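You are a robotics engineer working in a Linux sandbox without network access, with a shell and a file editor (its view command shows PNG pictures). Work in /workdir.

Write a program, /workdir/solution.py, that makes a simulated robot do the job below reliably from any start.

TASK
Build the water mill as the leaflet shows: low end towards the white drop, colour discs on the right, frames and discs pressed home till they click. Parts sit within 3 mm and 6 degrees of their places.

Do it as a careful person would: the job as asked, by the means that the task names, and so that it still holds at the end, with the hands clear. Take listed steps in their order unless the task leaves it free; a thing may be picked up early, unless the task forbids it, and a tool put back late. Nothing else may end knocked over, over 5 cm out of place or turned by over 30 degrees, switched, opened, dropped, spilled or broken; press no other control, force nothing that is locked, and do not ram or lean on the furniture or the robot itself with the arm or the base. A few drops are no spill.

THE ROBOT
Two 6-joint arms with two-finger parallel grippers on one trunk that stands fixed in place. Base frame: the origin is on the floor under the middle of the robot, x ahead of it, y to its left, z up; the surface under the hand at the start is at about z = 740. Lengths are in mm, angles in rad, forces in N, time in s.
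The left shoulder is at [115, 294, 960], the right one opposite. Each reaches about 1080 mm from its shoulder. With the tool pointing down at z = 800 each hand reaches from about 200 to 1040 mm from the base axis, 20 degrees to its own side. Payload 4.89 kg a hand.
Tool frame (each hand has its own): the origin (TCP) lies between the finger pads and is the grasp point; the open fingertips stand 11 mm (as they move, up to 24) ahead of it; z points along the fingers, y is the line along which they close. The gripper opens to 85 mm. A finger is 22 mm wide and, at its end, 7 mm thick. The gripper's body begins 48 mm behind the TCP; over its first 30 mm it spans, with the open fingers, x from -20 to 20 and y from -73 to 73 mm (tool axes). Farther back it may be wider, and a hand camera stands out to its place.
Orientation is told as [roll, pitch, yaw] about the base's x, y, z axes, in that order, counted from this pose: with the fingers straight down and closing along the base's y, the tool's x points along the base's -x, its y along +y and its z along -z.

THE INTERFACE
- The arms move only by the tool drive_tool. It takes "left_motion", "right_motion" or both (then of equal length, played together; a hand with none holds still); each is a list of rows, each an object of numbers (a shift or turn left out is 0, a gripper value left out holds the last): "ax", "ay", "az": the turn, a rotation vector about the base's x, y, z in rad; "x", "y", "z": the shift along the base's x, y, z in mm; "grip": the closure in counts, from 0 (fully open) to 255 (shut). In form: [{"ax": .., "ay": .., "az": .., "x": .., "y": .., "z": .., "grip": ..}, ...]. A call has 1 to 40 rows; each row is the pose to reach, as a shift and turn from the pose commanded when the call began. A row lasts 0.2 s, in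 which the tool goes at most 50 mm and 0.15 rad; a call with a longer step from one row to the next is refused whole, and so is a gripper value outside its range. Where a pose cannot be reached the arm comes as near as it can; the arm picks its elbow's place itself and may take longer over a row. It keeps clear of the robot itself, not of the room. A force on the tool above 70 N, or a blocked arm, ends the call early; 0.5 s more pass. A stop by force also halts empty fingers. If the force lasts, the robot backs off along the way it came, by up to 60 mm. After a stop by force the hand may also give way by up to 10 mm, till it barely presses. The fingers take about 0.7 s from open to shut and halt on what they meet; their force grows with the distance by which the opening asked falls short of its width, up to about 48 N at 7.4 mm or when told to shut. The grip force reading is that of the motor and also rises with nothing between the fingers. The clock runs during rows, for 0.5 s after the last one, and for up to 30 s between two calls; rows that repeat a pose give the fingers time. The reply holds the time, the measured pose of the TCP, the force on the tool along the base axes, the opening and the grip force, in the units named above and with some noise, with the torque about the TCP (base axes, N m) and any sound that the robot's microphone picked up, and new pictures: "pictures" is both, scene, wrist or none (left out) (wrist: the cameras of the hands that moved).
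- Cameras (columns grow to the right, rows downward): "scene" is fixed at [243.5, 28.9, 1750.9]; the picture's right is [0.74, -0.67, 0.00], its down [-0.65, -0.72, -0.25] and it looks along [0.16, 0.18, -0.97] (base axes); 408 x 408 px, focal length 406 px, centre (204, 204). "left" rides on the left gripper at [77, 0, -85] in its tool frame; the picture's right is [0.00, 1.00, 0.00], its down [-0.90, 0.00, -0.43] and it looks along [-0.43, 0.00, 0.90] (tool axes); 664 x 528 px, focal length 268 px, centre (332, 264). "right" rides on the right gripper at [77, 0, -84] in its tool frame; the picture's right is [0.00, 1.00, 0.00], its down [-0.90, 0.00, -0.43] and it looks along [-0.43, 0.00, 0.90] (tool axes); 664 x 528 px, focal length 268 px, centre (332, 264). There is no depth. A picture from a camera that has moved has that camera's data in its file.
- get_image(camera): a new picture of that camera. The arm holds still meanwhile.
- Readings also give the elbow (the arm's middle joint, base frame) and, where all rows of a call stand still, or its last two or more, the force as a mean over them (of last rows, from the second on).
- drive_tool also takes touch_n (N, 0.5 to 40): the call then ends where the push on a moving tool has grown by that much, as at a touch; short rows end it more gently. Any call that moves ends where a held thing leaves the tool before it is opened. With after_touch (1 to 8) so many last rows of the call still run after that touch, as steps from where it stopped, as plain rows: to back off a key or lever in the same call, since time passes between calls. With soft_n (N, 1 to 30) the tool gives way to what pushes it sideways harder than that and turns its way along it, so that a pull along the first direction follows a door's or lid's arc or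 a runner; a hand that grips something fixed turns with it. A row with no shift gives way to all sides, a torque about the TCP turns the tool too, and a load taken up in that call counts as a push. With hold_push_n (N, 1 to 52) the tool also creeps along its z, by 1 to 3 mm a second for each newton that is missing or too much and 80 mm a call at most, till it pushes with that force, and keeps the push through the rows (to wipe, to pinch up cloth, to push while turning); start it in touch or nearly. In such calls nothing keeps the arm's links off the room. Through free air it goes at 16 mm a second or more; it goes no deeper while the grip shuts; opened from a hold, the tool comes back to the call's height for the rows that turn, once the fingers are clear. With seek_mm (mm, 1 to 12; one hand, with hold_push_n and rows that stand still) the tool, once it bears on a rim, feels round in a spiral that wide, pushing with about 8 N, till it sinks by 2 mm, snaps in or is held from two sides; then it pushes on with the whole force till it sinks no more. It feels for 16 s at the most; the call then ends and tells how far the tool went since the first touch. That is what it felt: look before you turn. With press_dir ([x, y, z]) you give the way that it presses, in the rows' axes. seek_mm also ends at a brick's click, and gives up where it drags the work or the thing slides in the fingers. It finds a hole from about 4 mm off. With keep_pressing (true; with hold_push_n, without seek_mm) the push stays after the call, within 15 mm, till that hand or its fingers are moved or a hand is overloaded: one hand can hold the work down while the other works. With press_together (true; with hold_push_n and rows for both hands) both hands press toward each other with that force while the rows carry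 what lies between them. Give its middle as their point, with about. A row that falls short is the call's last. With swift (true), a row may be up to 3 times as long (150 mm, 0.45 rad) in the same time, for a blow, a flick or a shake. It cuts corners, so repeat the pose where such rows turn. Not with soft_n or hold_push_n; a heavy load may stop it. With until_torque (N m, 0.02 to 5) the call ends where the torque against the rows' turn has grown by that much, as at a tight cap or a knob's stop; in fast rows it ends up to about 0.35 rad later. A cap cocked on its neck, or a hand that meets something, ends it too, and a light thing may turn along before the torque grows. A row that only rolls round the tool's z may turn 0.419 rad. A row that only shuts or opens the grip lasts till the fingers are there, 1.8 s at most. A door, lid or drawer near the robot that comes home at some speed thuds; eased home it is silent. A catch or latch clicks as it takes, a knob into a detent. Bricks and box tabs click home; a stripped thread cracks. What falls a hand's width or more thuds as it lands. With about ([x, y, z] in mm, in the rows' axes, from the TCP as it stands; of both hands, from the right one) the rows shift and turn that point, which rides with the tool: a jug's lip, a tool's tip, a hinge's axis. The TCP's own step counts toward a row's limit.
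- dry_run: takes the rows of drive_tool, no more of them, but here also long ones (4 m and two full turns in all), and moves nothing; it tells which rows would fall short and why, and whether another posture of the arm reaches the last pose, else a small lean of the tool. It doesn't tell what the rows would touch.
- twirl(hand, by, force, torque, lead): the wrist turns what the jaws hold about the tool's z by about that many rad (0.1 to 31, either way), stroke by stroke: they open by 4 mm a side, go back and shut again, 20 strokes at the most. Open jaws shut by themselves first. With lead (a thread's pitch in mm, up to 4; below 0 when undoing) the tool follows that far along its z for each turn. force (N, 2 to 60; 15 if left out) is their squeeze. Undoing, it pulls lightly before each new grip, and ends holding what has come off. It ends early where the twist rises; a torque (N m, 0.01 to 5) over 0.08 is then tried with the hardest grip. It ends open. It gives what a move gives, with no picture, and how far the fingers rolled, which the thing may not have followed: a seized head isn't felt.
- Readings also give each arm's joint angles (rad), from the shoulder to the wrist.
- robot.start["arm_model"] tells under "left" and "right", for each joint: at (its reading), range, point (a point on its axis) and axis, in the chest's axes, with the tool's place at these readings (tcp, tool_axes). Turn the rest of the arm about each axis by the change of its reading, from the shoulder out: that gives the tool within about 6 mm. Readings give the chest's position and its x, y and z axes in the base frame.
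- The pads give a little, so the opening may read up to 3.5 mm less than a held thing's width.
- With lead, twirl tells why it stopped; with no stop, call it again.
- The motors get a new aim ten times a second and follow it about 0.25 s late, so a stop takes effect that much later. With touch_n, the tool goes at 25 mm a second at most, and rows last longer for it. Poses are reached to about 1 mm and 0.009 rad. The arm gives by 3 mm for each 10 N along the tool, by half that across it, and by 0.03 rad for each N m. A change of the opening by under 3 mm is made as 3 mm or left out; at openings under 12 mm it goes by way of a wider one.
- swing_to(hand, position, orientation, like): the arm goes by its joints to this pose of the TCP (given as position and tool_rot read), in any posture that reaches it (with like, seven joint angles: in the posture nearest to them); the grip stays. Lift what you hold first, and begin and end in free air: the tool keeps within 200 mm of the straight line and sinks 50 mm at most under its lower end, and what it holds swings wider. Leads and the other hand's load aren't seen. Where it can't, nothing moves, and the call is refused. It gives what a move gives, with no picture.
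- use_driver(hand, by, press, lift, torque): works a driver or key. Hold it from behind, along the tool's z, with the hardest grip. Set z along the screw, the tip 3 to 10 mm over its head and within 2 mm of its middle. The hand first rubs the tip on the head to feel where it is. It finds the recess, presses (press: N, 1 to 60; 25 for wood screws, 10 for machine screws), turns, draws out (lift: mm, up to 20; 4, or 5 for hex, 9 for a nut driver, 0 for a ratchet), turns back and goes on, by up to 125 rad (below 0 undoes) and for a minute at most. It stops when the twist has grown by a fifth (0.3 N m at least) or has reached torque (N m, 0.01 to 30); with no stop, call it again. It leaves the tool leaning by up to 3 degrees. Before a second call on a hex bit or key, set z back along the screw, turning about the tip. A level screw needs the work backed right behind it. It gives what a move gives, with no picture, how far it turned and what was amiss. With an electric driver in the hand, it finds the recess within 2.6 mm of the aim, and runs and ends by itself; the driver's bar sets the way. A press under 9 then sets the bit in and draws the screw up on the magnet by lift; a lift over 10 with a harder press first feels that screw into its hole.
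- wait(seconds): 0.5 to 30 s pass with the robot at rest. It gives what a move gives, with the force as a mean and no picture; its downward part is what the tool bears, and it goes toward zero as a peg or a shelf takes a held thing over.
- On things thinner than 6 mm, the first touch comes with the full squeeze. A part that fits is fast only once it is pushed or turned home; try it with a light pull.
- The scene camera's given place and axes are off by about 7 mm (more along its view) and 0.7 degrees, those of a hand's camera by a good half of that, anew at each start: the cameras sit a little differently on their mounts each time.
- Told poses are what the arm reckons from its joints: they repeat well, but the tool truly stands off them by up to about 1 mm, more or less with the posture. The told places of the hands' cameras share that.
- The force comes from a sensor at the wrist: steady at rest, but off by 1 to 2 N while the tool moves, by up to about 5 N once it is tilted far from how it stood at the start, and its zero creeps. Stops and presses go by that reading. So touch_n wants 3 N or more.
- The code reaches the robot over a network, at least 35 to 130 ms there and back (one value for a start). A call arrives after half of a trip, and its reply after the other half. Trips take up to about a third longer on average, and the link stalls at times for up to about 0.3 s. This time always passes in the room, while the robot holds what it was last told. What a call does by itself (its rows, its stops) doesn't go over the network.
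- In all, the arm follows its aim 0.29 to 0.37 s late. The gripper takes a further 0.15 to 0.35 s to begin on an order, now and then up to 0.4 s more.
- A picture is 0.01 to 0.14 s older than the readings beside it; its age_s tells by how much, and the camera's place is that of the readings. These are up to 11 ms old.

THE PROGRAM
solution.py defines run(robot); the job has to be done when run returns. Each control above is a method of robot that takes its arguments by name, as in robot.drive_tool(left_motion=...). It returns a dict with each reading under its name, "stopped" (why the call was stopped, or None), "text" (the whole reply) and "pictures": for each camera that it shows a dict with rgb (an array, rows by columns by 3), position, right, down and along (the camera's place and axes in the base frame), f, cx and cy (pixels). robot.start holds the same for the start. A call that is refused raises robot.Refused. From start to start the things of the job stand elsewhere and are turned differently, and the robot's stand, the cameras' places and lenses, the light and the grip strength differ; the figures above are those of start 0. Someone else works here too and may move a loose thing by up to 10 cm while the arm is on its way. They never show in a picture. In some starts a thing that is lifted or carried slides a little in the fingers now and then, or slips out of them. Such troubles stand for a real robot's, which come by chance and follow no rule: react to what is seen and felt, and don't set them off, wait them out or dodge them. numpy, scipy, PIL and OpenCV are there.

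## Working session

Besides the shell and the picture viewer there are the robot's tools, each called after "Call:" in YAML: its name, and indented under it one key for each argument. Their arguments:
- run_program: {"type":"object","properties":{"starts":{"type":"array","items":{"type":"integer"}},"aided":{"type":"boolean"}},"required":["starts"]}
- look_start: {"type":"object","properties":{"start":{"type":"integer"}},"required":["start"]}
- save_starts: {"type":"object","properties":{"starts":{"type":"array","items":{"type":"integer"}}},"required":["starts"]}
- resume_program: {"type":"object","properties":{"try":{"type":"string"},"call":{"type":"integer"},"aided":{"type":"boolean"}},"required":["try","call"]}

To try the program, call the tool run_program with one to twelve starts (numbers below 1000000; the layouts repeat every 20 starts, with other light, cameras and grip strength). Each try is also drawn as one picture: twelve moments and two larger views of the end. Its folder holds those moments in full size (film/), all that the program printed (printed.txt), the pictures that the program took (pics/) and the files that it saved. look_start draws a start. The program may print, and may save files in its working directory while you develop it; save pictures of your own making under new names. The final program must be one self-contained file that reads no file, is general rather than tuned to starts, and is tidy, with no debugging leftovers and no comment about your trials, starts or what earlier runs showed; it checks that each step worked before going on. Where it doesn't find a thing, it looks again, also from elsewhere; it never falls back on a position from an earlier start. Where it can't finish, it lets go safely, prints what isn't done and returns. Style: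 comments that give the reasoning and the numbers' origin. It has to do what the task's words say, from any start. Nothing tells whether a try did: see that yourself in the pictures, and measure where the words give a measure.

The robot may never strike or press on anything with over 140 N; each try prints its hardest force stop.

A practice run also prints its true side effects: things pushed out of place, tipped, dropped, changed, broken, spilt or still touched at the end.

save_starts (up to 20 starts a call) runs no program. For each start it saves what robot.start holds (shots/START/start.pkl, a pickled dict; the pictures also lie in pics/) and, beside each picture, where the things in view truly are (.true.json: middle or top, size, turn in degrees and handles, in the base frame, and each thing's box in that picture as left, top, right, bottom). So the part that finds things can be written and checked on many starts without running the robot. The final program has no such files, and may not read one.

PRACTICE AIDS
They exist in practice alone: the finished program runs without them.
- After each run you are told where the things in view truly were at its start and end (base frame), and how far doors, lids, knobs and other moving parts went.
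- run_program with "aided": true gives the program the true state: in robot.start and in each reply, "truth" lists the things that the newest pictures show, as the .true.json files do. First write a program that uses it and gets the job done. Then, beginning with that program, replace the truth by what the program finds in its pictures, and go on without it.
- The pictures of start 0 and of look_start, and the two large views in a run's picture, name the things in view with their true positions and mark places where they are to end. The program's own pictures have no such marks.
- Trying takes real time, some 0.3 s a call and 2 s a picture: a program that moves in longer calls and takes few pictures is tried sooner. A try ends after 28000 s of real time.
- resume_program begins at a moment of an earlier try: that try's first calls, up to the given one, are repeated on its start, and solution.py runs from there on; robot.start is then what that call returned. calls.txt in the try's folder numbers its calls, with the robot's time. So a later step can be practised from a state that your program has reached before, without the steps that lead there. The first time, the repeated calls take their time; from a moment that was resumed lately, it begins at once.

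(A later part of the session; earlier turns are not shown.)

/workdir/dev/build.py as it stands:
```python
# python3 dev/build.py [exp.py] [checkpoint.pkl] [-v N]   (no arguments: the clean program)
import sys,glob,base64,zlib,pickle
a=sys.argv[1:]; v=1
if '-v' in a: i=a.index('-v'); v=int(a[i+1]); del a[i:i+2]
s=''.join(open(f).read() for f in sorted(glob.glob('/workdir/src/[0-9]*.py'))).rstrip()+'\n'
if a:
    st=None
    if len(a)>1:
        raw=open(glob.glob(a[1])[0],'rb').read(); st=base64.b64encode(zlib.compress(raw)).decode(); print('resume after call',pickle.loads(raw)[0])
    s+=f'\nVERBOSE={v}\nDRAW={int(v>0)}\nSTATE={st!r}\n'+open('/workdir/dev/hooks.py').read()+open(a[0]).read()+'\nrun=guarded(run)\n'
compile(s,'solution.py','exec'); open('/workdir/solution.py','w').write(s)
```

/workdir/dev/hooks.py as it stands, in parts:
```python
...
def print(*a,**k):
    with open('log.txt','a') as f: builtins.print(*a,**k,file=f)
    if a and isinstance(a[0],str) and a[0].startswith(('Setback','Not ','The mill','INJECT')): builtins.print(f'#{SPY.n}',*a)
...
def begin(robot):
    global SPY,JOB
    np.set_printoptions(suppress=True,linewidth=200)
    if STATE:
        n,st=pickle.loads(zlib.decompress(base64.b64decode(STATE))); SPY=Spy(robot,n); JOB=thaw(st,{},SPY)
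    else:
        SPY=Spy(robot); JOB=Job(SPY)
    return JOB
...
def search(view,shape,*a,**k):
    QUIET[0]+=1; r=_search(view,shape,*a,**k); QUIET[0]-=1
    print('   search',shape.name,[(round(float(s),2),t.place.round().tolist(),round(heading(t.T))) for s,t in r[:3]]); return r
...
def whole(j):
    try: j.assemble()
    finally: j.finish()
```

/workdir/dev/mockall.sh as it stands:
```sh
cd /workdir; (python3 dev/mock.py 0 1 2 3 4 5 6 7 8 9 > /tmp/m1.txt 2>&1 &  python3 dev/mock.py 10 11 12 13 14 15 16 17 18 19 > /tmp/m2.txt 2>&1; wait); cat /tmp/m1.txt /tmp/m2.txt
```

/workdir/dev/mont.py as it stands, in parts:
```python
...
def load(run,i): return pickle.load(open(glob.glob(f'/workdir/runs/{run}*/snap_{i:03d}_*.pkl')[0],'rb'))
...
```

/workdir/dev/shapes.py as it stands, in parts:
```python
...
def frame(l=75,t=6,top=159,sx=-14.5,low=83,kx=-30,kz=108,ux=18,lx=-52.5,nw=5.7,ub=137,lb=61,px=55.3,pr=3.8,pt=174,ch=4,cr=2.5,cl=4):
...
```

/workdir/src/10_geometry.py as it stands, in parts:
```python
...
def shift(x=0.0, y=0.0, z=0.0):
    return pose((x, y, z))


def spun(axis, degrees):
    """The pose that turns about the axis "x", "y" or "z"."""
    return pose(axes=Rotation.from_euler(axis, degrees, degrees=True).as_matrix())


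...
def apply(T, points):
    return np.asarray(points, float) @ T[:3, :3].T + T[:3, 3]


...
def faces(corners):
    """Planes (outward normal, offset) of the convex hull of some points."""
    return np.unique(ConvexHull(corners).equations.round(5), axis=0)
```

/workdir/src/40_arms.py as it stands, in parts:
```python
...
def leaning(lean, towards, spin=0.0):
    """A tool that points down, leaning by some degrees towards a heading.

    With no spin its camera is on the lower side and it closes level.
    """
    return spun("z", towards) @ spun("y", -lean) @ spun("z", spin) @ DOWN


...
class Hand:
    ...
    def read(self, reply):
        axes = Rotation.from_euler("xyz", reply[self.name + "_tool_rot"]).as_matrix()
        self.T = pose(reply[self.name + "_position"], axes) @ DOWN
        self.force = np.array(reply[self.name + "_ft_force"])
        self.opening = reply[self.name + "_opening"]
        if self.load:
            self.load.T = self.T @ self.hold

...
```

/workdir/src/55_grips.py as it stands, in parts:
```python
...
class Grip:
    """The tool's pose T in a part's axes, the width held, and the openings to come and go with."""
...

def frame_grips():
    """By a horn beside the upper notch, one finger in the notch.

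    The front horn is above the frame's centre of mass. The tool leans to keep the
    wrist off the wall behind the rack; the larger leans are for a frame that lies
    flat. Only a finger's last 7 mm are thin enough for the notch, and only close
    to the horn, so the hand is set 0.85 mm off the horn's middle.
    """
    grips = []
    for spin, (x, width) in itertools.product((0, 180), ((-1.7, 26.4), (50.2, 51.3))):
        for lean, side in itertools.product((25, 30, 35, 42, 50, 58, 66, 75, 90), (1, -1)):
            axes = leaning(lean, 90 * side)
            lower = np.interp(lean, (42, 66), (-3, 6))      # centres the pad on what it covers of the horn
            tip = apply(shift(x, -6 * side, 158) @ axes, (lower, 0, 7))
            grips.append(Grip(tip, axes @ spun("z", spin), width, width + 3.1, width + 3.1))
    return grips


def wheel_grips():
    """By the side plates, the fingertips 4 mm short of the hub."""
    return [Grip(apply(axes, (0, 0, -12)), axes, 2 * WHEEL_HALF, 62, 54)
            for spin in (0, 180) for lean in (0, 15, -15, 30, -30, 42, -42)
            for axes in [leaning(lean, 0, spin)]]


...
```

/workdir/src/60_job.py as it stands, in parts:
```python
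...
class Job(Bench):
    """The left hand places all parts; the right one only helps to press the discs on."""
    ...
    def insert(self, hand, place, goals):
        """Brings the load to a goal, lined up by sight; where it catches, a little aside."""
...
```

```bash
cd /workdir && cat > dev/slides.py <<'E'
# first in-hand fit after each grasp: how far the part sits from where it was gripped
import sys,glob,re
for d in sorted(sum([glob.glob(f'/workdir/runs/{a}*') for a in sys.argv[1:]],[])):
    f=glob.glob(d+'/log.txt') or glob.glob(d+'/printed.txt'); L=open(f[0]).read().split('\n'); out=[]; held=False; first=False
    for i,l in enumerate(L):
        if re.search(r' l \d+r g255 ',l) and not re.search(r'o0\.\d',l): held=first=True
        elif re.search(r' l \d+r g\d+ ',l): held=False
        if 'left the tool' in l: out.append('LOST'); held=False
        m=re.match(r'\s+fit (\w+) sup ([\d.]+)(?: n \d+)? dx \[(.*?)\] \[(.*?)\]',l)
        if m and held and m[1]!='basin' and 'look' in L[i-1]:
            x=[float(v) for v in m[3].split()]; r=[float(v) for v in m[4].split()]
            if first or max(map(abs,x))>1.8 or max(map(abs,r))>2.5: out.append(f"{'' if first else '+'}{m[1][:2]}({x[0]:.0f},{x[2]:.0f};{r[0]:.0f},{r[1]:.0f})".replace('-0','0'))
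            first=False
    print(d.split('/')[-1],' '.join(out))
E
python3 dev/slides.py 021 022 023; python3 - <<'E'
import pickle
s=pickle.load(open('/workdir/shots/0/start.pkl','rb'))
for j in s['arm_model']['left']['joints'] if 'joints' in s['arm_model']['left'] else s['arm_model']['left']: print(j)
E
```

```text
021_start1 fr(-1,0;0,0) fr(-1,0;0,0) wh(-3,1;0,3) wh(-2,0;0,2) di(-1,1;0,3) di(-1,1;0,0) br(-1,0;0,0) ho(-1,0;0,0) st(0,0;0,-1)
021_start2 fr(0,0;0,0) fr(0,0;0,0) wh(0,0;0,1) +wh(2,0;0,-3) wh(1,0;-1,-1) di(1,2;0,-2) di(1,2;0,-2) br(-1,0;0,0) ho(0,0;1,0) st(1,0;0,-1)
021_start3 fr(0,1;0,0) fr(0,0;0,0) wh(-3,0;0,5) +wh(2,0;0,-2) wh(0,4;-1,-1) di(0,2;0,-2) di(0,2;0,-2) br(-1,0;0,0) ho(0,0;0,0) st(0,0;0,-1)
021_start4 LOST
021_start5 
021_start6 fr(0,1;0,0) fr(-1,0;0,0) wh(0,7;-1,-1) +wh(2,0;0,-3) wh(1,0;0,0) +wh(-2,0;0,2) di(-3,-1;0,3) di(-1,1;0,-2) br(0,0;0,0) ho(0,0;0,0)
022_start10 fr(0,0;0,0) fr(0,0;0,0) wh(0,0;-1,1) wh(-1,0;0,2) di(0,2;0,-2) di(-1,0;0,4) +di(-1,-1;0,4) +di(0,1;0,-3) +di(1,2;0,-6) br(-1,0;0,0) ho(0,0;0,0) st(0,0;0,-1)
022_start11 fr(0,0;0,0) LOST
022_start12 fr(0,0;0,0) fr(0,0;0,0) wh(-3,1;0,4) wh(0,0;0,-1) di(0,2;0,1) di(1,1;0,-2) br(-1,0;0,0) ho(0,0;0,0) st(0,-1;0,-1)
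022_start13 fr(-1,0;0,0) fr(-1,0;0,0) wh(-2,1;0,3) +wh(1,0;0,-3) wh(2,0;0,-3) di(1,2;0,-2) di(1,2;0,-2) br(-1,0;0,0) ho(0,0;1,0) st(1,0;0,-1)
022_start5 fr(0,0;0,0) fr(0,0;0,0) wh(-4,1;0,6)
022_start7 fr(0,0;0,0) fr(0,0;0,0) wh(1,0;0,-1) wh(0,0;0,0) di(0,1;0,0) +di(-1,0;0,3) +di(1,0;0,-3) di(-1,0;0,2) br(0,-1;0,0) ho(0,0;0,0) st(0,0;0,-1)
022_start8 fr(0,0;0,0) fr(0,0;0,0) wh(-2,0;0,4) +wh(3,1;0,-6) wh(0,0;-1,-1) di(-2,-1;0,2) +di(1,0;0,-4) di(-3,0;0,6) +di(0,-1;0,3) br(-1,0;0,0) ho(0,3;0,0) st(1,0;0,-1)
022_start9 fr(0,0;0,0) fr(0,0;0,0) wh(-2,1;0,4) +wh(2,0;0,-4) wh(1,1;0,-1) di(0,1;0,-2) di(0,1;0,-1) br(0,0;0,0) ho(0,0;0,0) st(0,0;0,-1)
023_start14 fr(-1,0;0,0) fr(-1,0;0,0) wh(-2,0;0,4) wh(-2,0;0,2) di(0,2;0,-3) di(0,2;0,-2) br(0,0;0,0) ho(0,-1;1,0) st(0,0;0,-1)
023_start15 LOST fr(0,0;0,0) fr(0,0;0,0) wh(0,0;0,1) wh(1,0;0,-1) di(0,0;0,0) di(0,0;0,3) +di(1,2;0,-5) br(-2,1;0,5) ho(1,-1;0,0) st(0,0;0,-1)
023_start16 fr(-1,1;0,0) fr(0,0;0,0) wh(0,1;0,1) wh(0,0;0,1) di(0,1;0,-2) di(0,1;0,-2) br(0,0;0,0) ho(-1,-1;0,0) st(1,-1;0,-1)
023_start17 fr(1,3;-2,1) LOST fr(0,-1;0,0) LOST
at
range
point
axis
slides
tcp
tool_axes
```

```bash
cd /workdir && python3 - <<'E'
import sys; sys.path.insert(0,'dev')
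from PIL import Image
import pickle
ims=[]
for n in (78,81,84,87):
    p=pickle.load(open(f'runs/023_start17/view_{n:03d}.pkl','rb'))[0]; ims.append(Image.fromarray(p['rgb'][::-1,::-1]))
W=Image.new('RGB',(1328,1056))
for k,i in enumerate(ims): W.paste(i,(664*(k%2),528*(k//2)))
W.save('m.png')
E
```

```text
(no output)
```

View /workdir/m.png

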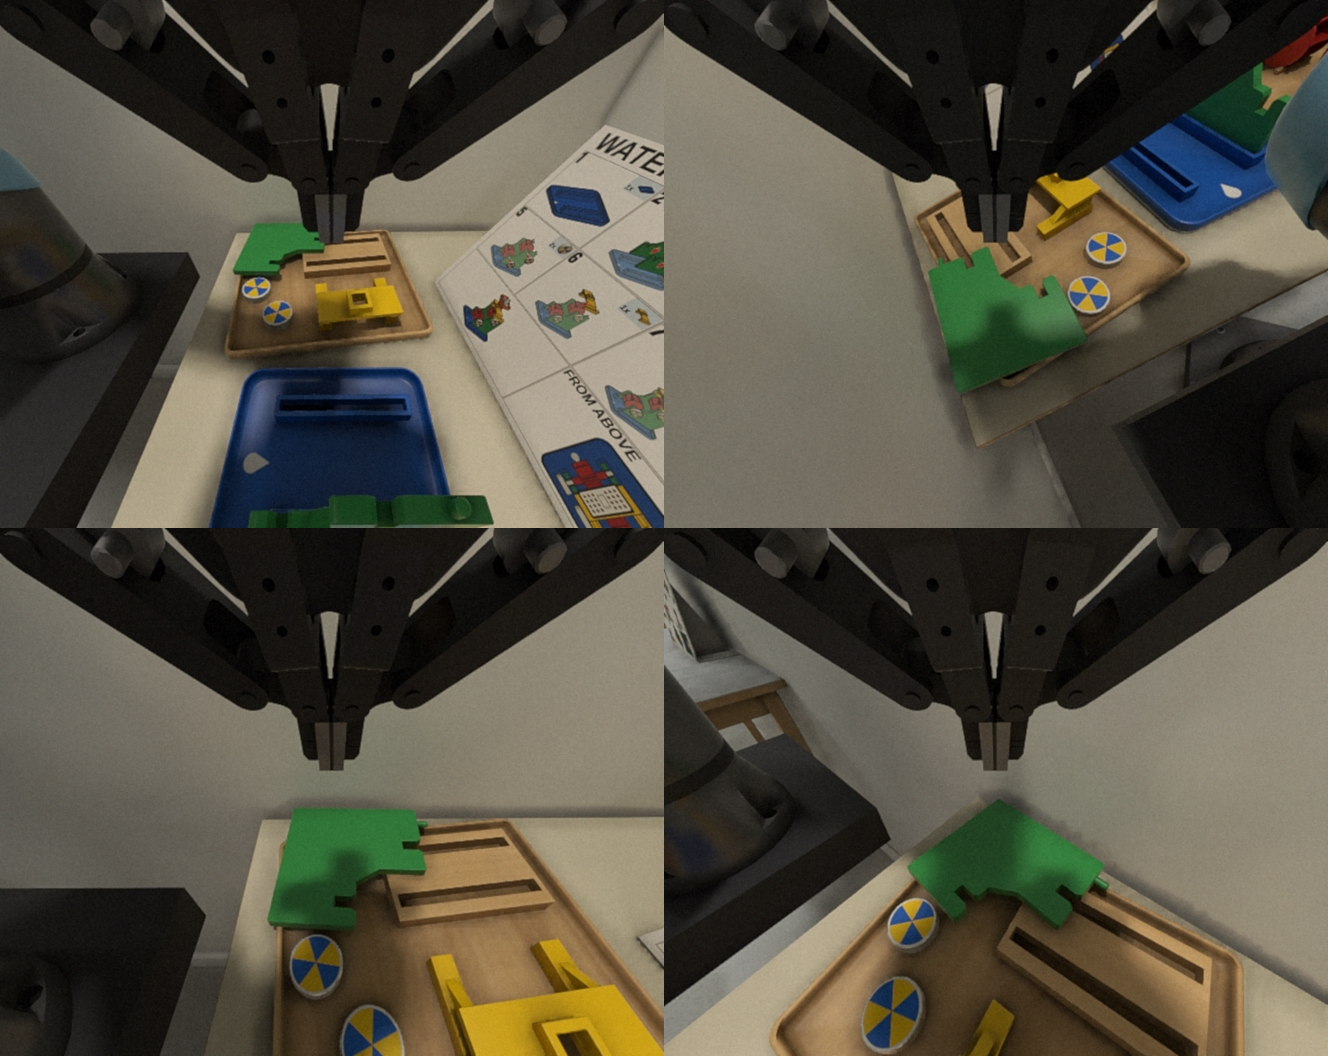

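```bash
cd /workdir && python3 - <<'E'
import pickle,numpy as np,glob,json
s=pickle.load(open('/workdir/shots/0/start.pkl','rb'))
for k,v in s['arm_model']['left'].items(): print(k,np.round(v,3).tolist() if k!='slides' else v)
E
cat dev/base.py | head -60; python3 - <<'E'
import json,glob
for n in range(20):
    o={}
    for f in glob.glob(f'/workdir/shots/{n}/pics/*.true.json'):
        for t in json.load(open(f))['things']: o[(t['name'],tuple(t['centre']))]=t
    print(n,[(t['name'][:7],t['centre'][:2],t['yaw']) for t in o.values() if t['name'] in('side frame','frame tray','mill basin')])
E
```

```text
at [-0.412, -0.182, 0.0, 2.165, 1.986, 1.573, -0.412]
range [[-2.967, 2.967], [-1.658, 1.955], [0.0, 0.0], [0.035, 2.862], [-1.152, 4.765], [-2.967, 2.967], [-3.054, 3.054]]
point [[60.0, 420.0, 0.0], [115.3, 293.6, 0.0], [115.3, 293.6, 0.0], [-7.5, 382.8, 418.0], [321.4, 526.7, 260.7], [372.3, 410.3, 260.7], [464.1, 450.7, 160.9]]
axis [[0.0, 0.0, -1.0], [-0.401, 0.916, 0.0], [0.0, 0.0, 0.0], [-0.401, 0.916, 0.0], [0.401, -0.916, 0.0], [0.916, 0.401, 0.002], [-0.001, -0.003, 1.0]]
slides [False, False, False, False, False, False, False]
tcp [464.2, 451.2, 18.9]
tool_axes [[-1.0, -0.001, -0.001], [-0.001, 1.0, 0.003], [0.001, 0.003, -1.0]]
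import numpy as np, cv2, pickle
from scipy.spatial.transform import Rotation as Rot
R0=np.array([[-1.,0,0],[0,1,0],[0,0,-1]])
def rotm(rpy): return Rot.from_euler('xyz',rpy).as_matrix()@R0
def rv(v): return Rot.from_rotvec(v).as_matrix()
class B:
    def __init__(s,robot):
        s.r=robot; s.last=robot.start; s.n=0
    def pose(s,h):
        return np.array(s.last[h+'_position'],float), rotm(s.last[h+'_tool_rot'])
    def go(s,h,p,R=None,grip=None,step=40,astep=0.13,hold=1,**kw):
        p0,Rc=s.pose(h)
        if R is None: R=Rc
        d=np.array(p,float)-p0; w=Rot.from_matrix(R@Rc.T).as_rotvec()
        n=int(max(1,np.ceil(np.linalg.norm(d)/step),np.ceil(np.linalg.norm(w)/astep)))
        rows=[]
        for i in list(range(1,n+1))+[n]*hold:
            a=i/n
            row=dict(x=d[0]*a,y=d[1]*a,z=d[2]*a,ax=w[0]*a,ay=w[1]*a,az=w[2]*a)
            row={k:float(v) for k,v in row.items()}
            if grip is not None: row['grip']=grip
            rows.append(row)
        s.last=s.r.drive_tool(**{h+'_motion':rows},**kw)
        q,Rq=s.pose(h)
        print(h,'go',np.round(p,1),'err',np.round(q-p,1),np.round(Rot.from_matrix(Rq@R.T).as_rotvec(),3),s.last['stopped'],'F',s.last[h+'_ft_force'],'open',s.last[h+'_opening'],'t',s.last['t'])
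        return s.last
    def snap(s,h,name=None):
        r=s.r.get_image(camera=h)
        pic=r['pictures'][h]
        s.n+=1
        pickle.dump(dict(pic=pic,truth=r.get('truth'),state={k:v for k,v in s.last.items() if k not in('pictures','truth')}),open(f'snap_{s.n:03d}_{name or h}.pkl','wb'))
        return pic
    def campose(s,target,dirn,dist,right):
        # tool pose so the camera looks along dirn at target from dist
        a=np.array(dirn,float); a/=np.linalg.norm(a)
        r=np.array(right,float); r-=a*(r@a); r/=np.linalg.norm(r)
        d=np.cross(a,r)
        C=np.array([[0,1,0],[-0.9018,0,-0.4321],[-0.4321,0,0.9018]]).T
        R=np.array([r,d,a]).T@C.T
        return np.array(target)-a*dist-R@np.array([77,0,-84.5]),R

# ---- kinematics
SIDE={'left':-1,'right':1}
def ik(h,p,R,flip=1):
    sg=SIDE[h]; Bp=np.array([60.,-420.*sg,960.]); z=R[:,2]
    W=np.asarray(p,float)-241.8*z; d=W-Bp; r=np.hypot(d[0],d[1])
    if r<140: return None
    a=np.arctan2(d[1],d[0])-sg*np.arcsin(134/r)
    e=np.array([np.cos(a),np.sin(a),0]); n=np.array([-e[1],e[0],0]); up=np.array([0,0,1.])
    u=np.cross(z,n); u=flip*u/np.linalg.norm(u)
    P5=W-100*u; P4=P5-sg*127*n
    x=(P4-Bp)@e; y=P4[2]-960; L=np.hypot(x,y)
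    c=(L*L-425**2-392**2)/(2*425*392)
    if abs(c)>1: return None
    q3=np.arccos(c); q2=np.arctan2(x,y)-np.arctan2(392*np.sin(q3),425+392*c)
    q4=np.pi/2+q2+q3-np.arctan2(u@e,u[2]); q4=(q4+1.3)%(2*np.pi)-1.3
    q5=flip*np.arccos(np.clip(sg*z@n,-1,1))
    q6=-sg*np.arctan2(u@R[:,1],-u@R[:,0])*-1
    El=Bp+425*(np.sin(q2)*e+np.cos(q2)*up)
    caps=[(Bp+sg*138*n,El+sg*138*n,55),(El+sg*27*n,El+sg*147*n,58),(El+sg*7*n,P4,40),(P4-sg*20*n,P4+sg*120*n,42),(P5-10*u,W+10*u,42),(W-20*z,W+150*z,42)]
0 [('mill ba', [511.0, 165.0], -91.0), ('side fr', [529.0, 521.0], -86.0), ('side fr', [532.0, 464.0], -86.0), ('frame t', [488.0, 426.0], -86.0)]
1 [('mill ba', [552.0, 149.0], 95.0), ('side fr', [666.0, 519.0], -87.0), ('side fr', [669.0, 462.0], -87.0), ('frame t', [624.0, 425.0], -87.0)]
2 [('mill ba', [621.0, 365.0], -92.0), ('side fr', [665.0, 716.0], -93.0), ('side fr', [662.0, 659.0], -93.0), ('frame t', [613.0, 626.0], -93.0)]
3 [('mill ba', [576.0, 363.0], -92.0), ('side fr', [641.0, 720.0], -91.0), ('side fr', [640.0, 663.0], -91.0), ('frame t', [592.0, 629.0], -91.0)]
4 [('mill ba', [568.0, 155.0], -90.0), ('side fr', [642.0, 496.0], -91.0), ('side fr', [641.0, 439.0], -91.0), ('frame t', [594.0, 405.0], -91.0)]
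5 [('mill ba', [518.0, 155.0], -90.0), ('side fr', [584.0, 515.0], -86.0), ('side fr', [588.0, 458.0], -86.0), ('frame t', [544.0, 420.0], -86.0)]
6 [('mill ba', [750.0, 197.0], -95.0), ('side fr', [778.0, 550.0], -89.0), ('side fr', [779.0, 493.0], -89.0), ('frame t', [733.0, 457.0], -89.0)]
7 [('mill ba', [491.0, 226.0], -88.0), ('side fr', [532.0, 578.0], -91.0), ('side fr', [531.0, 521.0], -91.0), ('frame t', [484.0, 487.0], -91.0)]
8 [('mill ba', [450.0, 143.0], -87.0), ('side fr', [564.0, 502.0], -89.0), ('side fr', [565.0, 445.0], -89.0), ('frame t', [518.0, 409.0], -89.0)]
9 [('mill ba', [526.0, 151.0], -91.0), ('side fr', [556.0, 525.0], -86.0), ('side fr', [560.0, 468.0], -86.0), ('frame t', [516.0, 429.0], -86.0)]
10 [('mill ba', [604.0, 153.0], -88.0), ('side fr', [636.0, 507.0], -90.0), ('side fr', [636.0, 450.0], -90.0), ('frame t', [590.0, 414.0], -90.0)]
11 [('mill ba', [616.0, 354.0], -89.0), ('side fr', [627.0, 710.0], -92.0), ('side fr', [626.0, 653.0], -92.0), ('frame t', [578.0, 620.0], -92.0)]
12 [('mill ba', [560.0, 207.0], -94.0), ('side fr', [581.0, 582.0], -89.0), ('side fr', [582.0, 525.0], -89.0), ('frame t', [536.0, 489.0], -89.0)]
13 [('mill ba', [638.0, 358.0], -83.0), ('side fr', [639.0, 732.0], -90.0), ('side fr', [639.0, 675.0], -90.0), ('frame t', [593.0, 640.0], -90.0)]
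14 [('mill ba', [735.0, 357.0], -93.0), ('side fr', [755.0, 704.0], -91.0), ('side fr', [754.0, 647.0], -91.0)]
15 [('mill ba', [687.0, 301.0], -83.0), ('side fr', [708.0, 666.0], -87.0), ('side fr', [712.0, 609.0], -87.0), ('frame t', [667.0, 571.0], -87.0)]
16 [('mill ba', [555.0, 205.0], -87.0), ('side fr', [611.0, 563.0], -90.0), ('side fr', [611.0, 506.0], -90.0), ('frame t', [563.0, 471.0], -90.0)]
17 [('mill ba', [418.0, 255.0], -90.0), ('side fr', [440.0, 620.0], -83.0), ('side fr', [447.0, 564.0], -83.0), ('frame t', [404.0, 524.0], -83.0)]
18 [('mill ba', [537.0, 165.0], -95.0), ('side fr', [556.0, 525.0], -92.0), ('side fr', [554.0, 469.0], -92.0), ('frame t', [506.0, 435.0], -92.0)]
19 [('mill ba', [394.0, 146.0], -95.0), ('side fr', [427.0, 513.0], -87.0), ('side fr', [430.0, 456.0], -87.0), ('frame t', [385.0, 419.0], -87.0)]
```

```bash
cd /workdir && cp -r src /tmp/src_v23 && python3 - <<'E'
s=open('src/55_grips.py').read()
a=s.index('def frame_grips'); b=s.index('def wheel_grips')
s=s[:a]+'''def frame_grips():
    """By a horn beside the upper notch, one finger in the notch.

    The wall behind the rack leaves the wrist no room for a grip by the faces. The
    front horn is above the frame's centre of mass. Only a finger's last 10 mm are
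    thin enough for the notch, and only close to the horn, so the hand is set
    0.85 mm off the horn's middle, 8 mm beyond its top corner. The more the tool
    leans, the further the pads reach down the horn: 12 mm at 55 degrees, the most
    at which it still passes over the other frame. The rest are for fallen frames.
    """
    grips = []
    for (x, width), lean, spin, side in itertools.product(
            ((-1.7, 26.4), (50.2, 51.3)), (55, 50, 45, 40, 35, 30, 25, 62, 70, 80, 90), (180, 0), (1, -1)):
        axes = leaning(lean, 90 * side)
        lower = np.interp(lean, (55, 66), (3, 6))       # keeps the pads from passing the far face
        tip = apply(shift(x, -6 * side, 158) @ axes, (lower, 0, 8))
        grips.append(Grip(tip, axes @ spun("z", spin), width, width + 3.1, width + 3.1))
    return grips


'''+s[b:]
open('src/55_grips.py','w').write(s)
E
sh dev/mockall.sh
```

```text
0 | g0 h75|g0 h75|g0 h183|g0 h203|g0 h163 l40 r40|g0 h218 l40 r40|g0 h202|g0 h244|g0 h298|v3 854 8s
1 | g20 h117|g12 h299|g0 h183|g1 h189|g5 h52 l32 r40|g2 h138 l40 r40|g0 h432|g0 h244|g0 h298|v3 951 10s
2 | g0 h75|g0 h75|g0 h183|g0 h203|g0 h163 l40 r40|g0 h218 l40 r40|g0 h202|g0 h244|g0 h298|v3 866 8s
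3 | g0 h75|g0 h75|g0 h183|g0 h188|g1 h163 l40 r40|g0 h218 l40 r40|g0 h217|g0 h244|g0 h298|v3 872 9s
4 | g0 h75|g0 h75|g0 h183|g0 h203|g3 h187 l32 r40|g0 h218 l32 r40|g0 h202|g0 h244|g0 h298|v3 862 9s
5 | g0 h75|g0 h75|g0 h183|g0 h203|g3 h188 l32 r40|g0 h218 l32 r40|g0 h202|g0 h244|g2 h298|v3 861 9s
6 | g0 h75|g0 h75|g0 h113|g3 h208|g0 h143 l32 r40|g0 h218 l32 r40|g0 h202|g0 h244|g0 h298|v3 834 7s
7 | g0 h75|g0 h75|g0 h163|g0 h188|g0 h163 l40 r40|g2 h218 l40 r32|g0 h217|g0 h244|g0 h298|v3 888 9s
8 | g4 h195|g0 h75|g0 h183|g0 h203|g3 h188 l40 r40|g1 h218 l32 r40|g1 h432|g0 h244|g0 h298|v3 914 12s
9 | g0 h75|g0 h75|g0 h163|g0 h203|g0 h163 l40 r40|g0 h218 l40 r32|g0 h202|g0 h244|g0 h298|v3 861 10s
10 | g0 h75|g0 h75|g0 h163|g0 h203|g0 h163 l40 r40|g0 h218 l40 r40|g0 h217|g0 h244|g0 h298|v3 853 8s
11 | g0 h75|g0 h75|g0 h183|g0 h203|g0 h162 l40 r40|g0 h218 l40 r32|g0 h217|g0 h244|g0 h298|v3 870 8s
12 | g0 h75|g0 h75|g0 h163|g0 h188|g0 h143 l40 r40|g0 h218 l40 r32|g0 h217|g0 h244|g0 h298|v3 856 8s
13 | g0 h75|g0 h75|g0 h163|g0 h188|g0 h163 l40 r25|g0 h218 l40 r40|g0 h202|g0 h244|g0 h298|v3 857 8s
14 | g0 h75|g0 h75|g0 h163|g0 h188|g0 h143 l40 r32|g0 h218 l40 r40|g0 h217|g0 h244|g0 h298|v3 873 8s
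15 | g0 h75|g0 h75|g0 h163|g0 h188|g0 h188 l40 r32|g0 h218 l40 r40|g0 h202|g0 h244|g0 h298|v3 855 6s
16 | g0 h75|g0 h75|g0 h183|g0 h203|g0 h188 l40 r40|g0 h218 l32 r40|g0 h202|g0 h244|g0 h298|v3 863 6s
17 | g0 h75|g0 h75|g0 h183|g0 h203|none spare turned none spare turned g16 h188 l40 r32|g4 h218 l40 r40|g0 h217|g0 h244|g0 h298|v3 1027 12s
18 | g0 h75|g0 h75|g0 h163|g0 h188|g0 h143 l32 r40|g0 h218 l32 r40|g0 h217|g0 h244|g0 h298|v3 861 8s
19 | g0 h75|g0 h75|g0 h183|g0 h203|g0 h163 l40 r40|g6 h218 l40 r40|g0 h217|g0 h244|g0 h298|v3 882 9s
```

```bash
cd /workdir && cat > dev/x7.py <<'E'
def run(robot):
    j=begin(robot); j.places=j.places[:2]; j.inspect=lambda:True; j.SETBACKS=2
    whole(j)
E
python3 dev/build.py dev/x7.py
```

```text
(no output)
```

Call:
run_program:
  starts: [4,11,15,17]

```text
start 4: the program ran to its end; ended at 8 s after 7 calls; force stops 0; side effects: none; picture: runs/024_start4/film.png
truly, at the start (base frame, mm): mill basin middle [568.0, 155.0, 753.0], turned -90.0 degrees; paddle wheel middle [653.0, -107.0, 787.0], turned 93.0 degrees; paddle wheel middle [553.0, -106.0, 787.0], turned 93.0 degrees; yellow bridge middle [638.0, 340.0, 773.0], turned -1.0 degrees; orange hopper middle [456.0, -32.0, 784.0], turned -90.0 degrees; hopper strainer middle [457.0, -162.0, 763.0], turned -87.0 degrees; side frame middle [642.0, 496.0, 836.0], turned -91.0 degrees; colour disc middle [500.0, 461.0, 753.0], turned -66.0 degrees; side frame middle [641.0, 439.0, 836.0], turned -91.0 degrees; colour disc middle [498.0, 361.0, 753.0], turned -41.0 degrees; frame tray middle [594.0, 405.0, 752.0], turned -91.0 degrees; wheel tray middle [561.0, -98.0, 753.0], turned -90.0 degrees
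truly, at the end (base frame, mm): mill basin middle [568.0, 155.0, 753.0], turned -90.0 degrees; paddle wheel middle [653.0, -107.0, 787.0], turned 93.0 degrees; paddle wheel middle [553.0, -106.0, 787.0], turned 93.0 degrees; yellow bridge middle [638.0, 340.0, 773.0], turned -1.0 degrees; orange hopper middle [456.0, -32.0, 784.0], turned -90.0 degrees; hopper strainer middle [457.0, -162.0, 763.0], turned -87.0 degrees; side frame middle [642.0, 496.0, 836.0], turned -91.0 degrees; colour disc middle [500.0, 461.0, 753.0], turned -66.0 degrees; side frame middle [641.0, 439.0, 836.0], turned -91.0 degrees; colour disc middle [498.0, 361.0, 753.0], turned -41.0 degrees; mini oven door middle [627.0, -561.0, 1053.0], turned to -0.0 degrees (shut 0.0, open 88.0)
truly, parts that move: mini oven door turns from 0 (shut) to 88 (open) degrees: -0 at the start, -0 to -0 on the way, -0 at the end
#7 Not done: the first frame is not in its place; the second frame is not in its place.
after #7, mill 1: AttributeError("Can't get local object 'run.<locals>.<lambda>'")

start 11: the program ran to its end; ended at 12 s after 8 calls; force stops 0; side effects: none; picture: runs/024_start11/film.png
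truly, at the start (base frame, mm): mill basin middle [616.0, 354.0, 753.0], turned -89.0 degrees; paddle wheel middle [747.0, 70.0, 787.0], turned 88.0 degrees; paddle wheel middle [647.0, 81.0, 787.0], turned 88.0 degrees; yellow bridge middle [621.0, 555.0, 773.0], turned -2.0 degrees; orange hopper middle [558.0, 163.0, 784.0], turned -96.0 degrees; hopper strainer middle [547.0, 34.0, 763.0], turned -93.0 degrees; side frame middle [627.0, 710.0, 836.0], turned -92.0 degrees; colour disc middle [484.0, 677.0, 753.0], turned -67.0 degrees; side frame middle [626.0, 653.0, 836.0], turned -92.0 degrees; colour disc middle [482.0, 577.0, 753.0], turned -42.0 degrees; wheel tray middle [656.0, 88.0, 753.0], turned -96.0 degrees; frame tray middle [578.0, 620.0, 752.0], turned -92.0 degrees; mini oven door middle [677.0, -361.0, 1053.0], turned to -0.0 degrees (shut 0.0, open 88.0)
truly, at the end (base frame, mm): mill basin middle [616.0, 354.0, 753.0], turned -89.0 degrees; paddle wheel middle [747.0, 70.0, 787.0], turned 88.0 degrees; paddle wheel middle [647.0, 81.0, 787.0], turned 88.0 degrees; yellow bridge middle [621.0, 555.0, 773.0], turned -2.0 degrees; orange hopper middle [558.0, 163.0, 784.0], turned -96.0 degrees; hopper strainer middle [547.0, 34.0, 763.0], turned -93.0 degrees; side frame middle [627.0, 710.0, 836.0], turned -92.0 degrees; colour disc middle [484.0, 677.0, 753.0], turned -67.0 degrees; side frame middle [626.0, 653.0, 836.0], turned -92.0 degrees; colour disc middle [482.0, 577.0, 753.0], turned -42.0 degrees; mini oven door middle [677.0, -361.0, 1053.0], turned to -0.0 degrees (shut 0.0, open 88.0)
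truly, parts that move: mini oven door turns from 0 (shut) to 88 (open) degrees: -0 at the start, -0 to -0 on the way, -0 at the end
#8 Not done: the first frame is not in its place; the second frame is not in its place.
after #8, mill 1: AttributeError("Can't get local object 'run.<locals>.<lambda>'")

start 15: the program ran to its end; ended at 10 s after 7 calls; force stops 0; side effects: none; picture: runs/024_start15/film.png
truly, at the start (base frame, mm): mill basin middle [687.0, 301.0, 753.0], turned -83.0 degrees; paddle wheel middle [714.0, 22.0, 787.0], turned 94.0 degrees; paddle wheel middle [614.0, 21.0, 787.0], turned 94.0 degrees; yellow bridge middle [716.0, 510.0, 773.0], turned 3.0 degrees; orange hopper middle [516.0, 93.0, 784.0], turned -89.0 degrees; hopper strainer middle [520.0, -37.0, 763.0], turned -86.0 degrees; side frame middle [708.0, 666.0, 836.0], turned -87.0 degrees; colour disc middle [569.0, 620.0, 753.0], turned -62.0 degrees; side frame middle [712.0, 609.0, 836.0], turned -87.0 degrees; colour disc middle [575.0, 521.0, 753.0], turned -37.0 degrees; wheel tray middle [622.0, 29.0, 753.0], turned -89.0 degrees; frame tray middle [667.0, 571.0, 752.0], turned -87.0 degrees
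truly, at the end (base frame, mm): mill basin middle [687.0, 301.0, 753.0], turned -83.0 degrees; paddle wheel middle [714.0, 22.0, 787.0], turned 94.0 degrees; paddle wheel middle [614.0, 21.0, 787.0], turned 94.0 degrees; yellow bridge middle [716.0, 510.0, 773.0], turned 3.0 degrees; orange hopper middle [516.0, 93.0, 784.0], turned -89.0 degrees; hopper strainer middle [520.0, -37.0, 763.0], turned -86.0 degrees; side frame middle [708.0, 666.0, 836.0], turned -87.0 degrees; colour disc middle [569.0, 620.0, 753.0], turned -62.0 degrees; side frame middle [712.0, 609.0, 836.0], turned -87.0 degrees; colour disc middle [575.0, 521.0, 753.0], turned -37.0 degrees; mini oven door middle [727.0, -411.0, 1053.0], turned to -0.0 degrees (shut 0.0, open 88.0)
truly, parts that move: mini oven door turns from 0 (shut) to 88 (open) degrees: -0 at the start, -0 to -0 on the way, -0 at the end
#7 Not done: the first frame is not in its place; the second frame is not in its place.
after #7, mill 1: AttributeError("Can't get local object 'run.<locals>.<lambda>'")

start 17: the program ran to its end; ended at 7 s after 7 calls; force stops 0; side effects: none; picture: runs/024_start17/film.png
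truly, at the start (base frame, mm): mill basin middle [418.0, 255.0, 753.0], turned -90.0 degrees; paddle wheel middle [503.0, -18.0, 787.0], turned 90.0 degrees; paddle wheel middle [404.0, -12.0, 787.0], turned 90.0 degrees; yellow bridge middle [456.0, 465.0, 773.0], turned 7.0 degrees; orange hopper middle [311.0, 66.0, 784.0], turned -93.0 degrees; hopper strainer middle [305.0, -64.0, 763.0], turned -90.0 degrees; side frame middle [440.0, 620.0, 836.0], turned -83.0 degrees; colour disc middle [303.0, 567.0, 753.0], turned -58.0 degrees; side frame middle [447.0, 564.0, 836.0], turned -83.0 degrees; colour disc middle [315.0, 468.0, 753.0], turned -33.0 degrees; frame tray middle [404.0, 524.0, 752.0], turned -83.0 degrees; wheel tray middle [412.0, -5.0, 753.0], turned -93.0 degrees; water mill leaflet middle [724.0, 327.0, 873.0], turned -84.0 degrees
truly, at the end (base frame, mm): mill basin middle [418.0, 255.0, 753.0], turned -90.0 degrees; paddle wheel middle [503.0, -18.0, 787.0], turned 90.0 degrees; paddle wheel middle [404.0, -12.0, 787.0], turned 90.0 degrees; yellow bridge middle [456.0, 465.0, 773.0], turned 7.0 degrees; orange hopper middle [311.0, 66.0, 784.0], turned -93.0 degrees; hopper strainer middle [305.0, -64.0, 763.0], turned -90.0 degrees; side frame middle [440.0, 620.0, 836.0], turned -83.0 degrees; colour disc middle [303.0, 567.0, 753.0], turned -58.0 degrees; side frame middle [447.0, 564.0, 836.0], turned -83.0 degrees; colour disc middle [315.0, 468.0, 753.0], turned -33.0 degrees; mini oven door middle [477.0, -461.0, 1053.0], turned to -0.0 degrees (shut 0.0, open 88.0); frame tray middle [404.0, 524.0, 752.0], turned -83.0 degrees
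truly, parts that move: mini oven door turns from 0 (shut) to 88 (open) degrees: -0 at the start, -0 to -0 on the way, -0 at the end
#7 Not done: the first frame is not in its place; the second frame is not in its place.
after #7, mill 1: AttributeError("Can't get local object 'run.<locals>.<lambda>'")
```

```bash
cd /workdir && cat > dev/x7.py <<'E'
Job.inspect=lambda s:True
Job.SETBACKS=2
def run(robot):
    j=begin(robot); j.places=j.places[:2]
    whole(j)
E
python3 dev/build.py dev/x7.py
```

```text
(no output)
```

Call:
run_program:
  starts: [4,11,15,17]

```text
start 4: the program ran to its end; ended at 75 s after 46 calls; force stops 0; side effects: none; picture: runs/025_start4/film.png
truly, at the start (base frame, mm): mill basin middle [568.0, 155.0, 753.0], turned -90.0 degrees; paddle wheel middle [653.0, -107.0, 787.0], turned 93.0 degrees; paddle wheel middle [553.0, -106.0, 787.0], turned 93.0 degrees; yellow bridge middle [638.0, 340.0, 773.0], turned -1.0 degrees; orange hopper middle [456.0, -32.0, 784.0], turned -90.0 degrees; hopper strainer middle [457.0, -162.0, 763.0], turned -87.0 degrees; side frame middle [642.0, 496.0, 836.0], turned -91.0 degrees; colour disc middle [500.0, 461.0, 753.0], turned -66.0 degrees; side frame middle [641.0, 439.0, 836.0], turned -91.0 degrees; colour disc middle [498.0, 361.0, 753.0], turned -41.0 degrees; frame tray middle [594.0, 405.0, 752.0], turned -91.0 degrees; wheel tray middle [561.0, -98.0, 753.0], turned -90.0 degrees
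truly, at the end (base frame, mm): mill basin middle [568.0, 155.0, 753.0], turned -90.0 degrees; paddle wheel middle [653.0, -107.0, 787.0], turned 93.0 degrees; paddle wheel middle [553.0, -106.0, 787.0], turned 93.0 degrees; yellow bridge middle [638.0, 340.0, 773.0], turned -1.0 degrees; orange hopper middle [456.0, -32.0, 784.0], turned -90.0 degrees; hopper strainer middle [457.0, -162.0, 763.0], turned -87.0 degrees; side frame middle [642.0, 505.0, 836.0], turned -91.0 degrees; colour disc middle [500.0, 461.0, 753.0], turned -66.0 degrees; side frame middle [640.0, 472.0, 840.0], turned -91.0 degrees; colour disc middle [498.0, 361.0, 753.0], turned -41.0 degrees; mini oven door middle [627.0, -561.0, 1053.0], turned to -0.0 degrees (shut 0.0, open 88.0)
truly, parts that move: mini oven door turns from 0 (shut) to 88 (open) degrees: -0 at the start, -0 to -0 on the way, -0 at the end
#22 Setback: the frame has left the fingers.
#44 Setback: the frame is not where it was.
#46 Not done: the first frame is not in its place; the second frame is not in its place.

start 11: the program ran to its end; ended at 120 s after 75 calls; force stops 0; side effects: none; picture: runs/025_start11/film.png
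truly, at the start (base frame, mm): mill basin middle [616.0, 354.0, 753.0], turned -89.0 degrees; paddle wheel middle [747.0, 70.0, 787.0], turned 88.0 degrees; paddle wheel middle [647.0, 81.0, 787.0], turned 88.0 degrees; yellow bridge middle [621.0, 555.0, 773.0], turned -2.0 degrees; orange hopper middle [558.0, 163.0, 784.0], turned -96.0 degrees; hopper strainer middle [547.0, 34.0, 763.0], turned -93.0 degrees; side frame middle [627.0, 710.0, 836.0], turned -92.0 degrees; colour disc middle [484.0, 677.0, 753.0], turned -67.0 degrees; side frame middle [626.0, 653.0, 836.0], turned -92.0 degrees; colour disc middle [482.0, 577.0, 753.0], turned -42.0 degrees; wheel tray middle [656.0, 88.0, 753.0], turned -96.0 degrees; frame tray middle [578.0, 620.0, 752.0], turned -92.0 degrees; mini oven door middle [677.0, -361.0, 1053.0], turned to -0.0 degrees (shut 0.0, open 88.0)
truly, at the end (base frame, mm): mill basin middle [617.0, 355.0, 753.0], turned -88.0 degrees; paddle wheel middle [747.0, 70.0, 787.0], turned 88.0 degrees; paddle wheel middle [647.0, 81.0, 787.0], turned 88.0 degrees; yellow bridge middle [621.0, 555.0, 773.0], turned -2.0 degrees; orange hopper middle [558.0, 163.0, 784.0], turned -96.0 degrees; hopper strainer middle [547.0, 34.0, 763.0], turned -93.0 degrees; side frame middle [620.0, 355.0, 831.0], turned -87.0 degrees; colour disc middle [485.0, 677.0, 753.0], turned -67.0 degrees; side frame middle [630.0, 303.0, 835.0], turned -88.0 degrees; colour disc middle [482.0, 577.0, 753.0], turned -42.0 degrees; mini oven door middle [677.0, -361.0, 1053.0], turned to -0.0 degrees (shut 0.0, open 88.0)
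truly, parts that move: mini oven door turns from 0 (shut) to 88 (open) degrees: -0 at the start, -0 to -0 on the way, -0 at the end
#44 Setback: the frame has left the fingers.
#68 Setback: the mill is not where it was.
#75 Not done: the second frame is not in its place.

start 15: the program ran to its end; ended at 129 s after 80 calls; force stops 0; side effects: none; picture: runs/025_start15/film.png
truly, at the start (base frame, mm): mill basin middle [687.0, 301.0, 753.0], turned -83.0 degrees; paddle wheel middle [714.0, 22.0, 787.0], turned 94.0 degrees; paddle wheel middle [614.0, 21.0, 787.0], turned 94.0 degrees; yellow bridge middle [716.0, 510.0, 773.0], turned 3.0 degrees; orange hopper middle [516.0, 93.0, 784.0], turned -89.0 degrees; hopper strainer middle [520.0, -37.0, 763.0], turned -86.0 degrees; side frame middle [708.0, 666.0, 836.0], turned -87.0 degrees; colour disc middle [569.0, 620.0, 753.0], turned -62.0 degrees; side frame middle [712.0, 609.0, 836.0], turned -87.0 degrees; colour disc middle [575.0, 521.0, 753.0], turned -37.0 degrees; wheel tray middle [622.0, 29.0, 753.0], turned -89.0 degrees; frame tray middle [667.0, 571.0, 752.0], turned -87.0 degrees
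truly, at the end (base frame, mm): mill basin middle [688.0, 302.0, 753.0], turned -83.0 degrees; paddle wheel middle [714.0, 22.0, 787.0], turned 94.0 degrees; paddle wheel middle [614.0, 21.0, 787.0], turned 94.0 degrees; yellow bridge middle [716.0, 510.0, 773.0], turned 3.0 degrees; orange hopper middle [516.0, 93.0, 784.0], turned -89.0 degrees; hopper strainer middle [520.0, -37.0, 763.0], turned -86.0 degrees; side frame middle [595.0, 557.0, 832.0], turned -82.0 degrees; colour disc middle [569.0, 620.0, 753.0], turned -62.0 degrees; side frame middle [707.0, 252.0, 835.0], turned -83.0 degrees; colour disc middle [575.0, 521.0, 753.0], turned -37.0 degrees; mini oven door middle [727.0, -411.0, 1053.0], turned to -0.0 degrees (shut 0.0, open 88.0)
truly, parts that move: mini oven door turns from 0 (shut) to 88 (open) degrees: -0 at the start, -0 to -0 on the way, -0 at the end
#47 Setback: the mill is not where it was.
#78 Setback: the frame has left the fingers.
#80 Not done: the second frame is not in its place.

start 17: the program ran to its end; ended at 140 s after 87 calls; force stops 0; side effects: none; picture: runs/025_start17/film.png
truly, at the start (base frame, mm): mill basin middle [418.0, 255.0, 753.0], turned -90.0 degrees; paddle wheel middle [503.0, -18.0, 787.0], turned 90.0 degrees; paddle wheel middle [404.0, -12.0, 787.0], turned 90.0 degrees; yellow bridge middle [456.0, 465.0, 773.0], turned 7.0 degrees; orange hopper middle [311.0, 66.0, 784.0], turned -93.0 degrees; hopper strainer middle [305.0, -64.0, 763.0], turned -90.0 degrees; side frame middle [440.0, 620.0, 836.0], turned -83.0 degrees; colour disc middle [303.0, 567.0, 753.0], turned -58.0 degrees; side frame middle [447.0, 564.0, 836.0], turned -83.0 degrees; colour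 disc middle [315.0, 468.0, 753.0], turned -33.0 degrees; frame tray middle [404.0, 524.0, 752.0], turned -83.0 degrees; wheel tray middle [412.0, -5.0, 753.0], turned -93.0 degrees; water mill leaflet middle [724.0, 327.0, 873.0], turned -84.0 degrees
truly, at the end (base frame, mm): mill basin middle [421.0, 256.0, 753.0], turned -90.0 degrees; paddle wheel middle [503.0, -18.0, 787.0], turned 90.0 degrees; paddle wheel middle [404.0, -12.0, 787.0], turned 90.0 degrees; yellow bridge middle [456.0, 465.0, 773.0], turned 7.0 degrees; orange hopper middle [311.0, 66.0, 784.0], turned -93.0 degrees; hopper strainer middle [305.0, -64.0, 763.0], turned -90.0 degrees; side frame middle [400.0, 523.0, 832.0], turned -88.0 degrees; colour disc middle [303.0, 567.0, 753.0], turned -58.0 degrees; side frame middle [433.0, 204.0, 835.0], turned -90.0 degrees; colour disc middle [315.0, 468.0, 753.0], turned -33.0 degrees; mini oven door middle [477.0, -461.0, 1053.0], turned to -0.0 degrees (shut 0.0, open 88.0); frame tray middle [404.0, 524.0, 752.0], turned -83.0 degrees; top drawer middle [526.0, -521.0, 787.0], slid to 0.0 (shut 0.0, open 475.0)
truly, parts that move: mini oven door turns from 0 (shut) to 88 (open) degrees: -0 at the start, -0 to -0 on the way, -0 at the end; top drawer slides from 0 (shut) to 475 (open) mm: 0 at the start, 0 to 0 on the way, 0 at the end
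#46 Setback: the mill is not where it was.
#80 Setback: the frame is not where it was.
#87 Not done: the second frame is not in its place.
```

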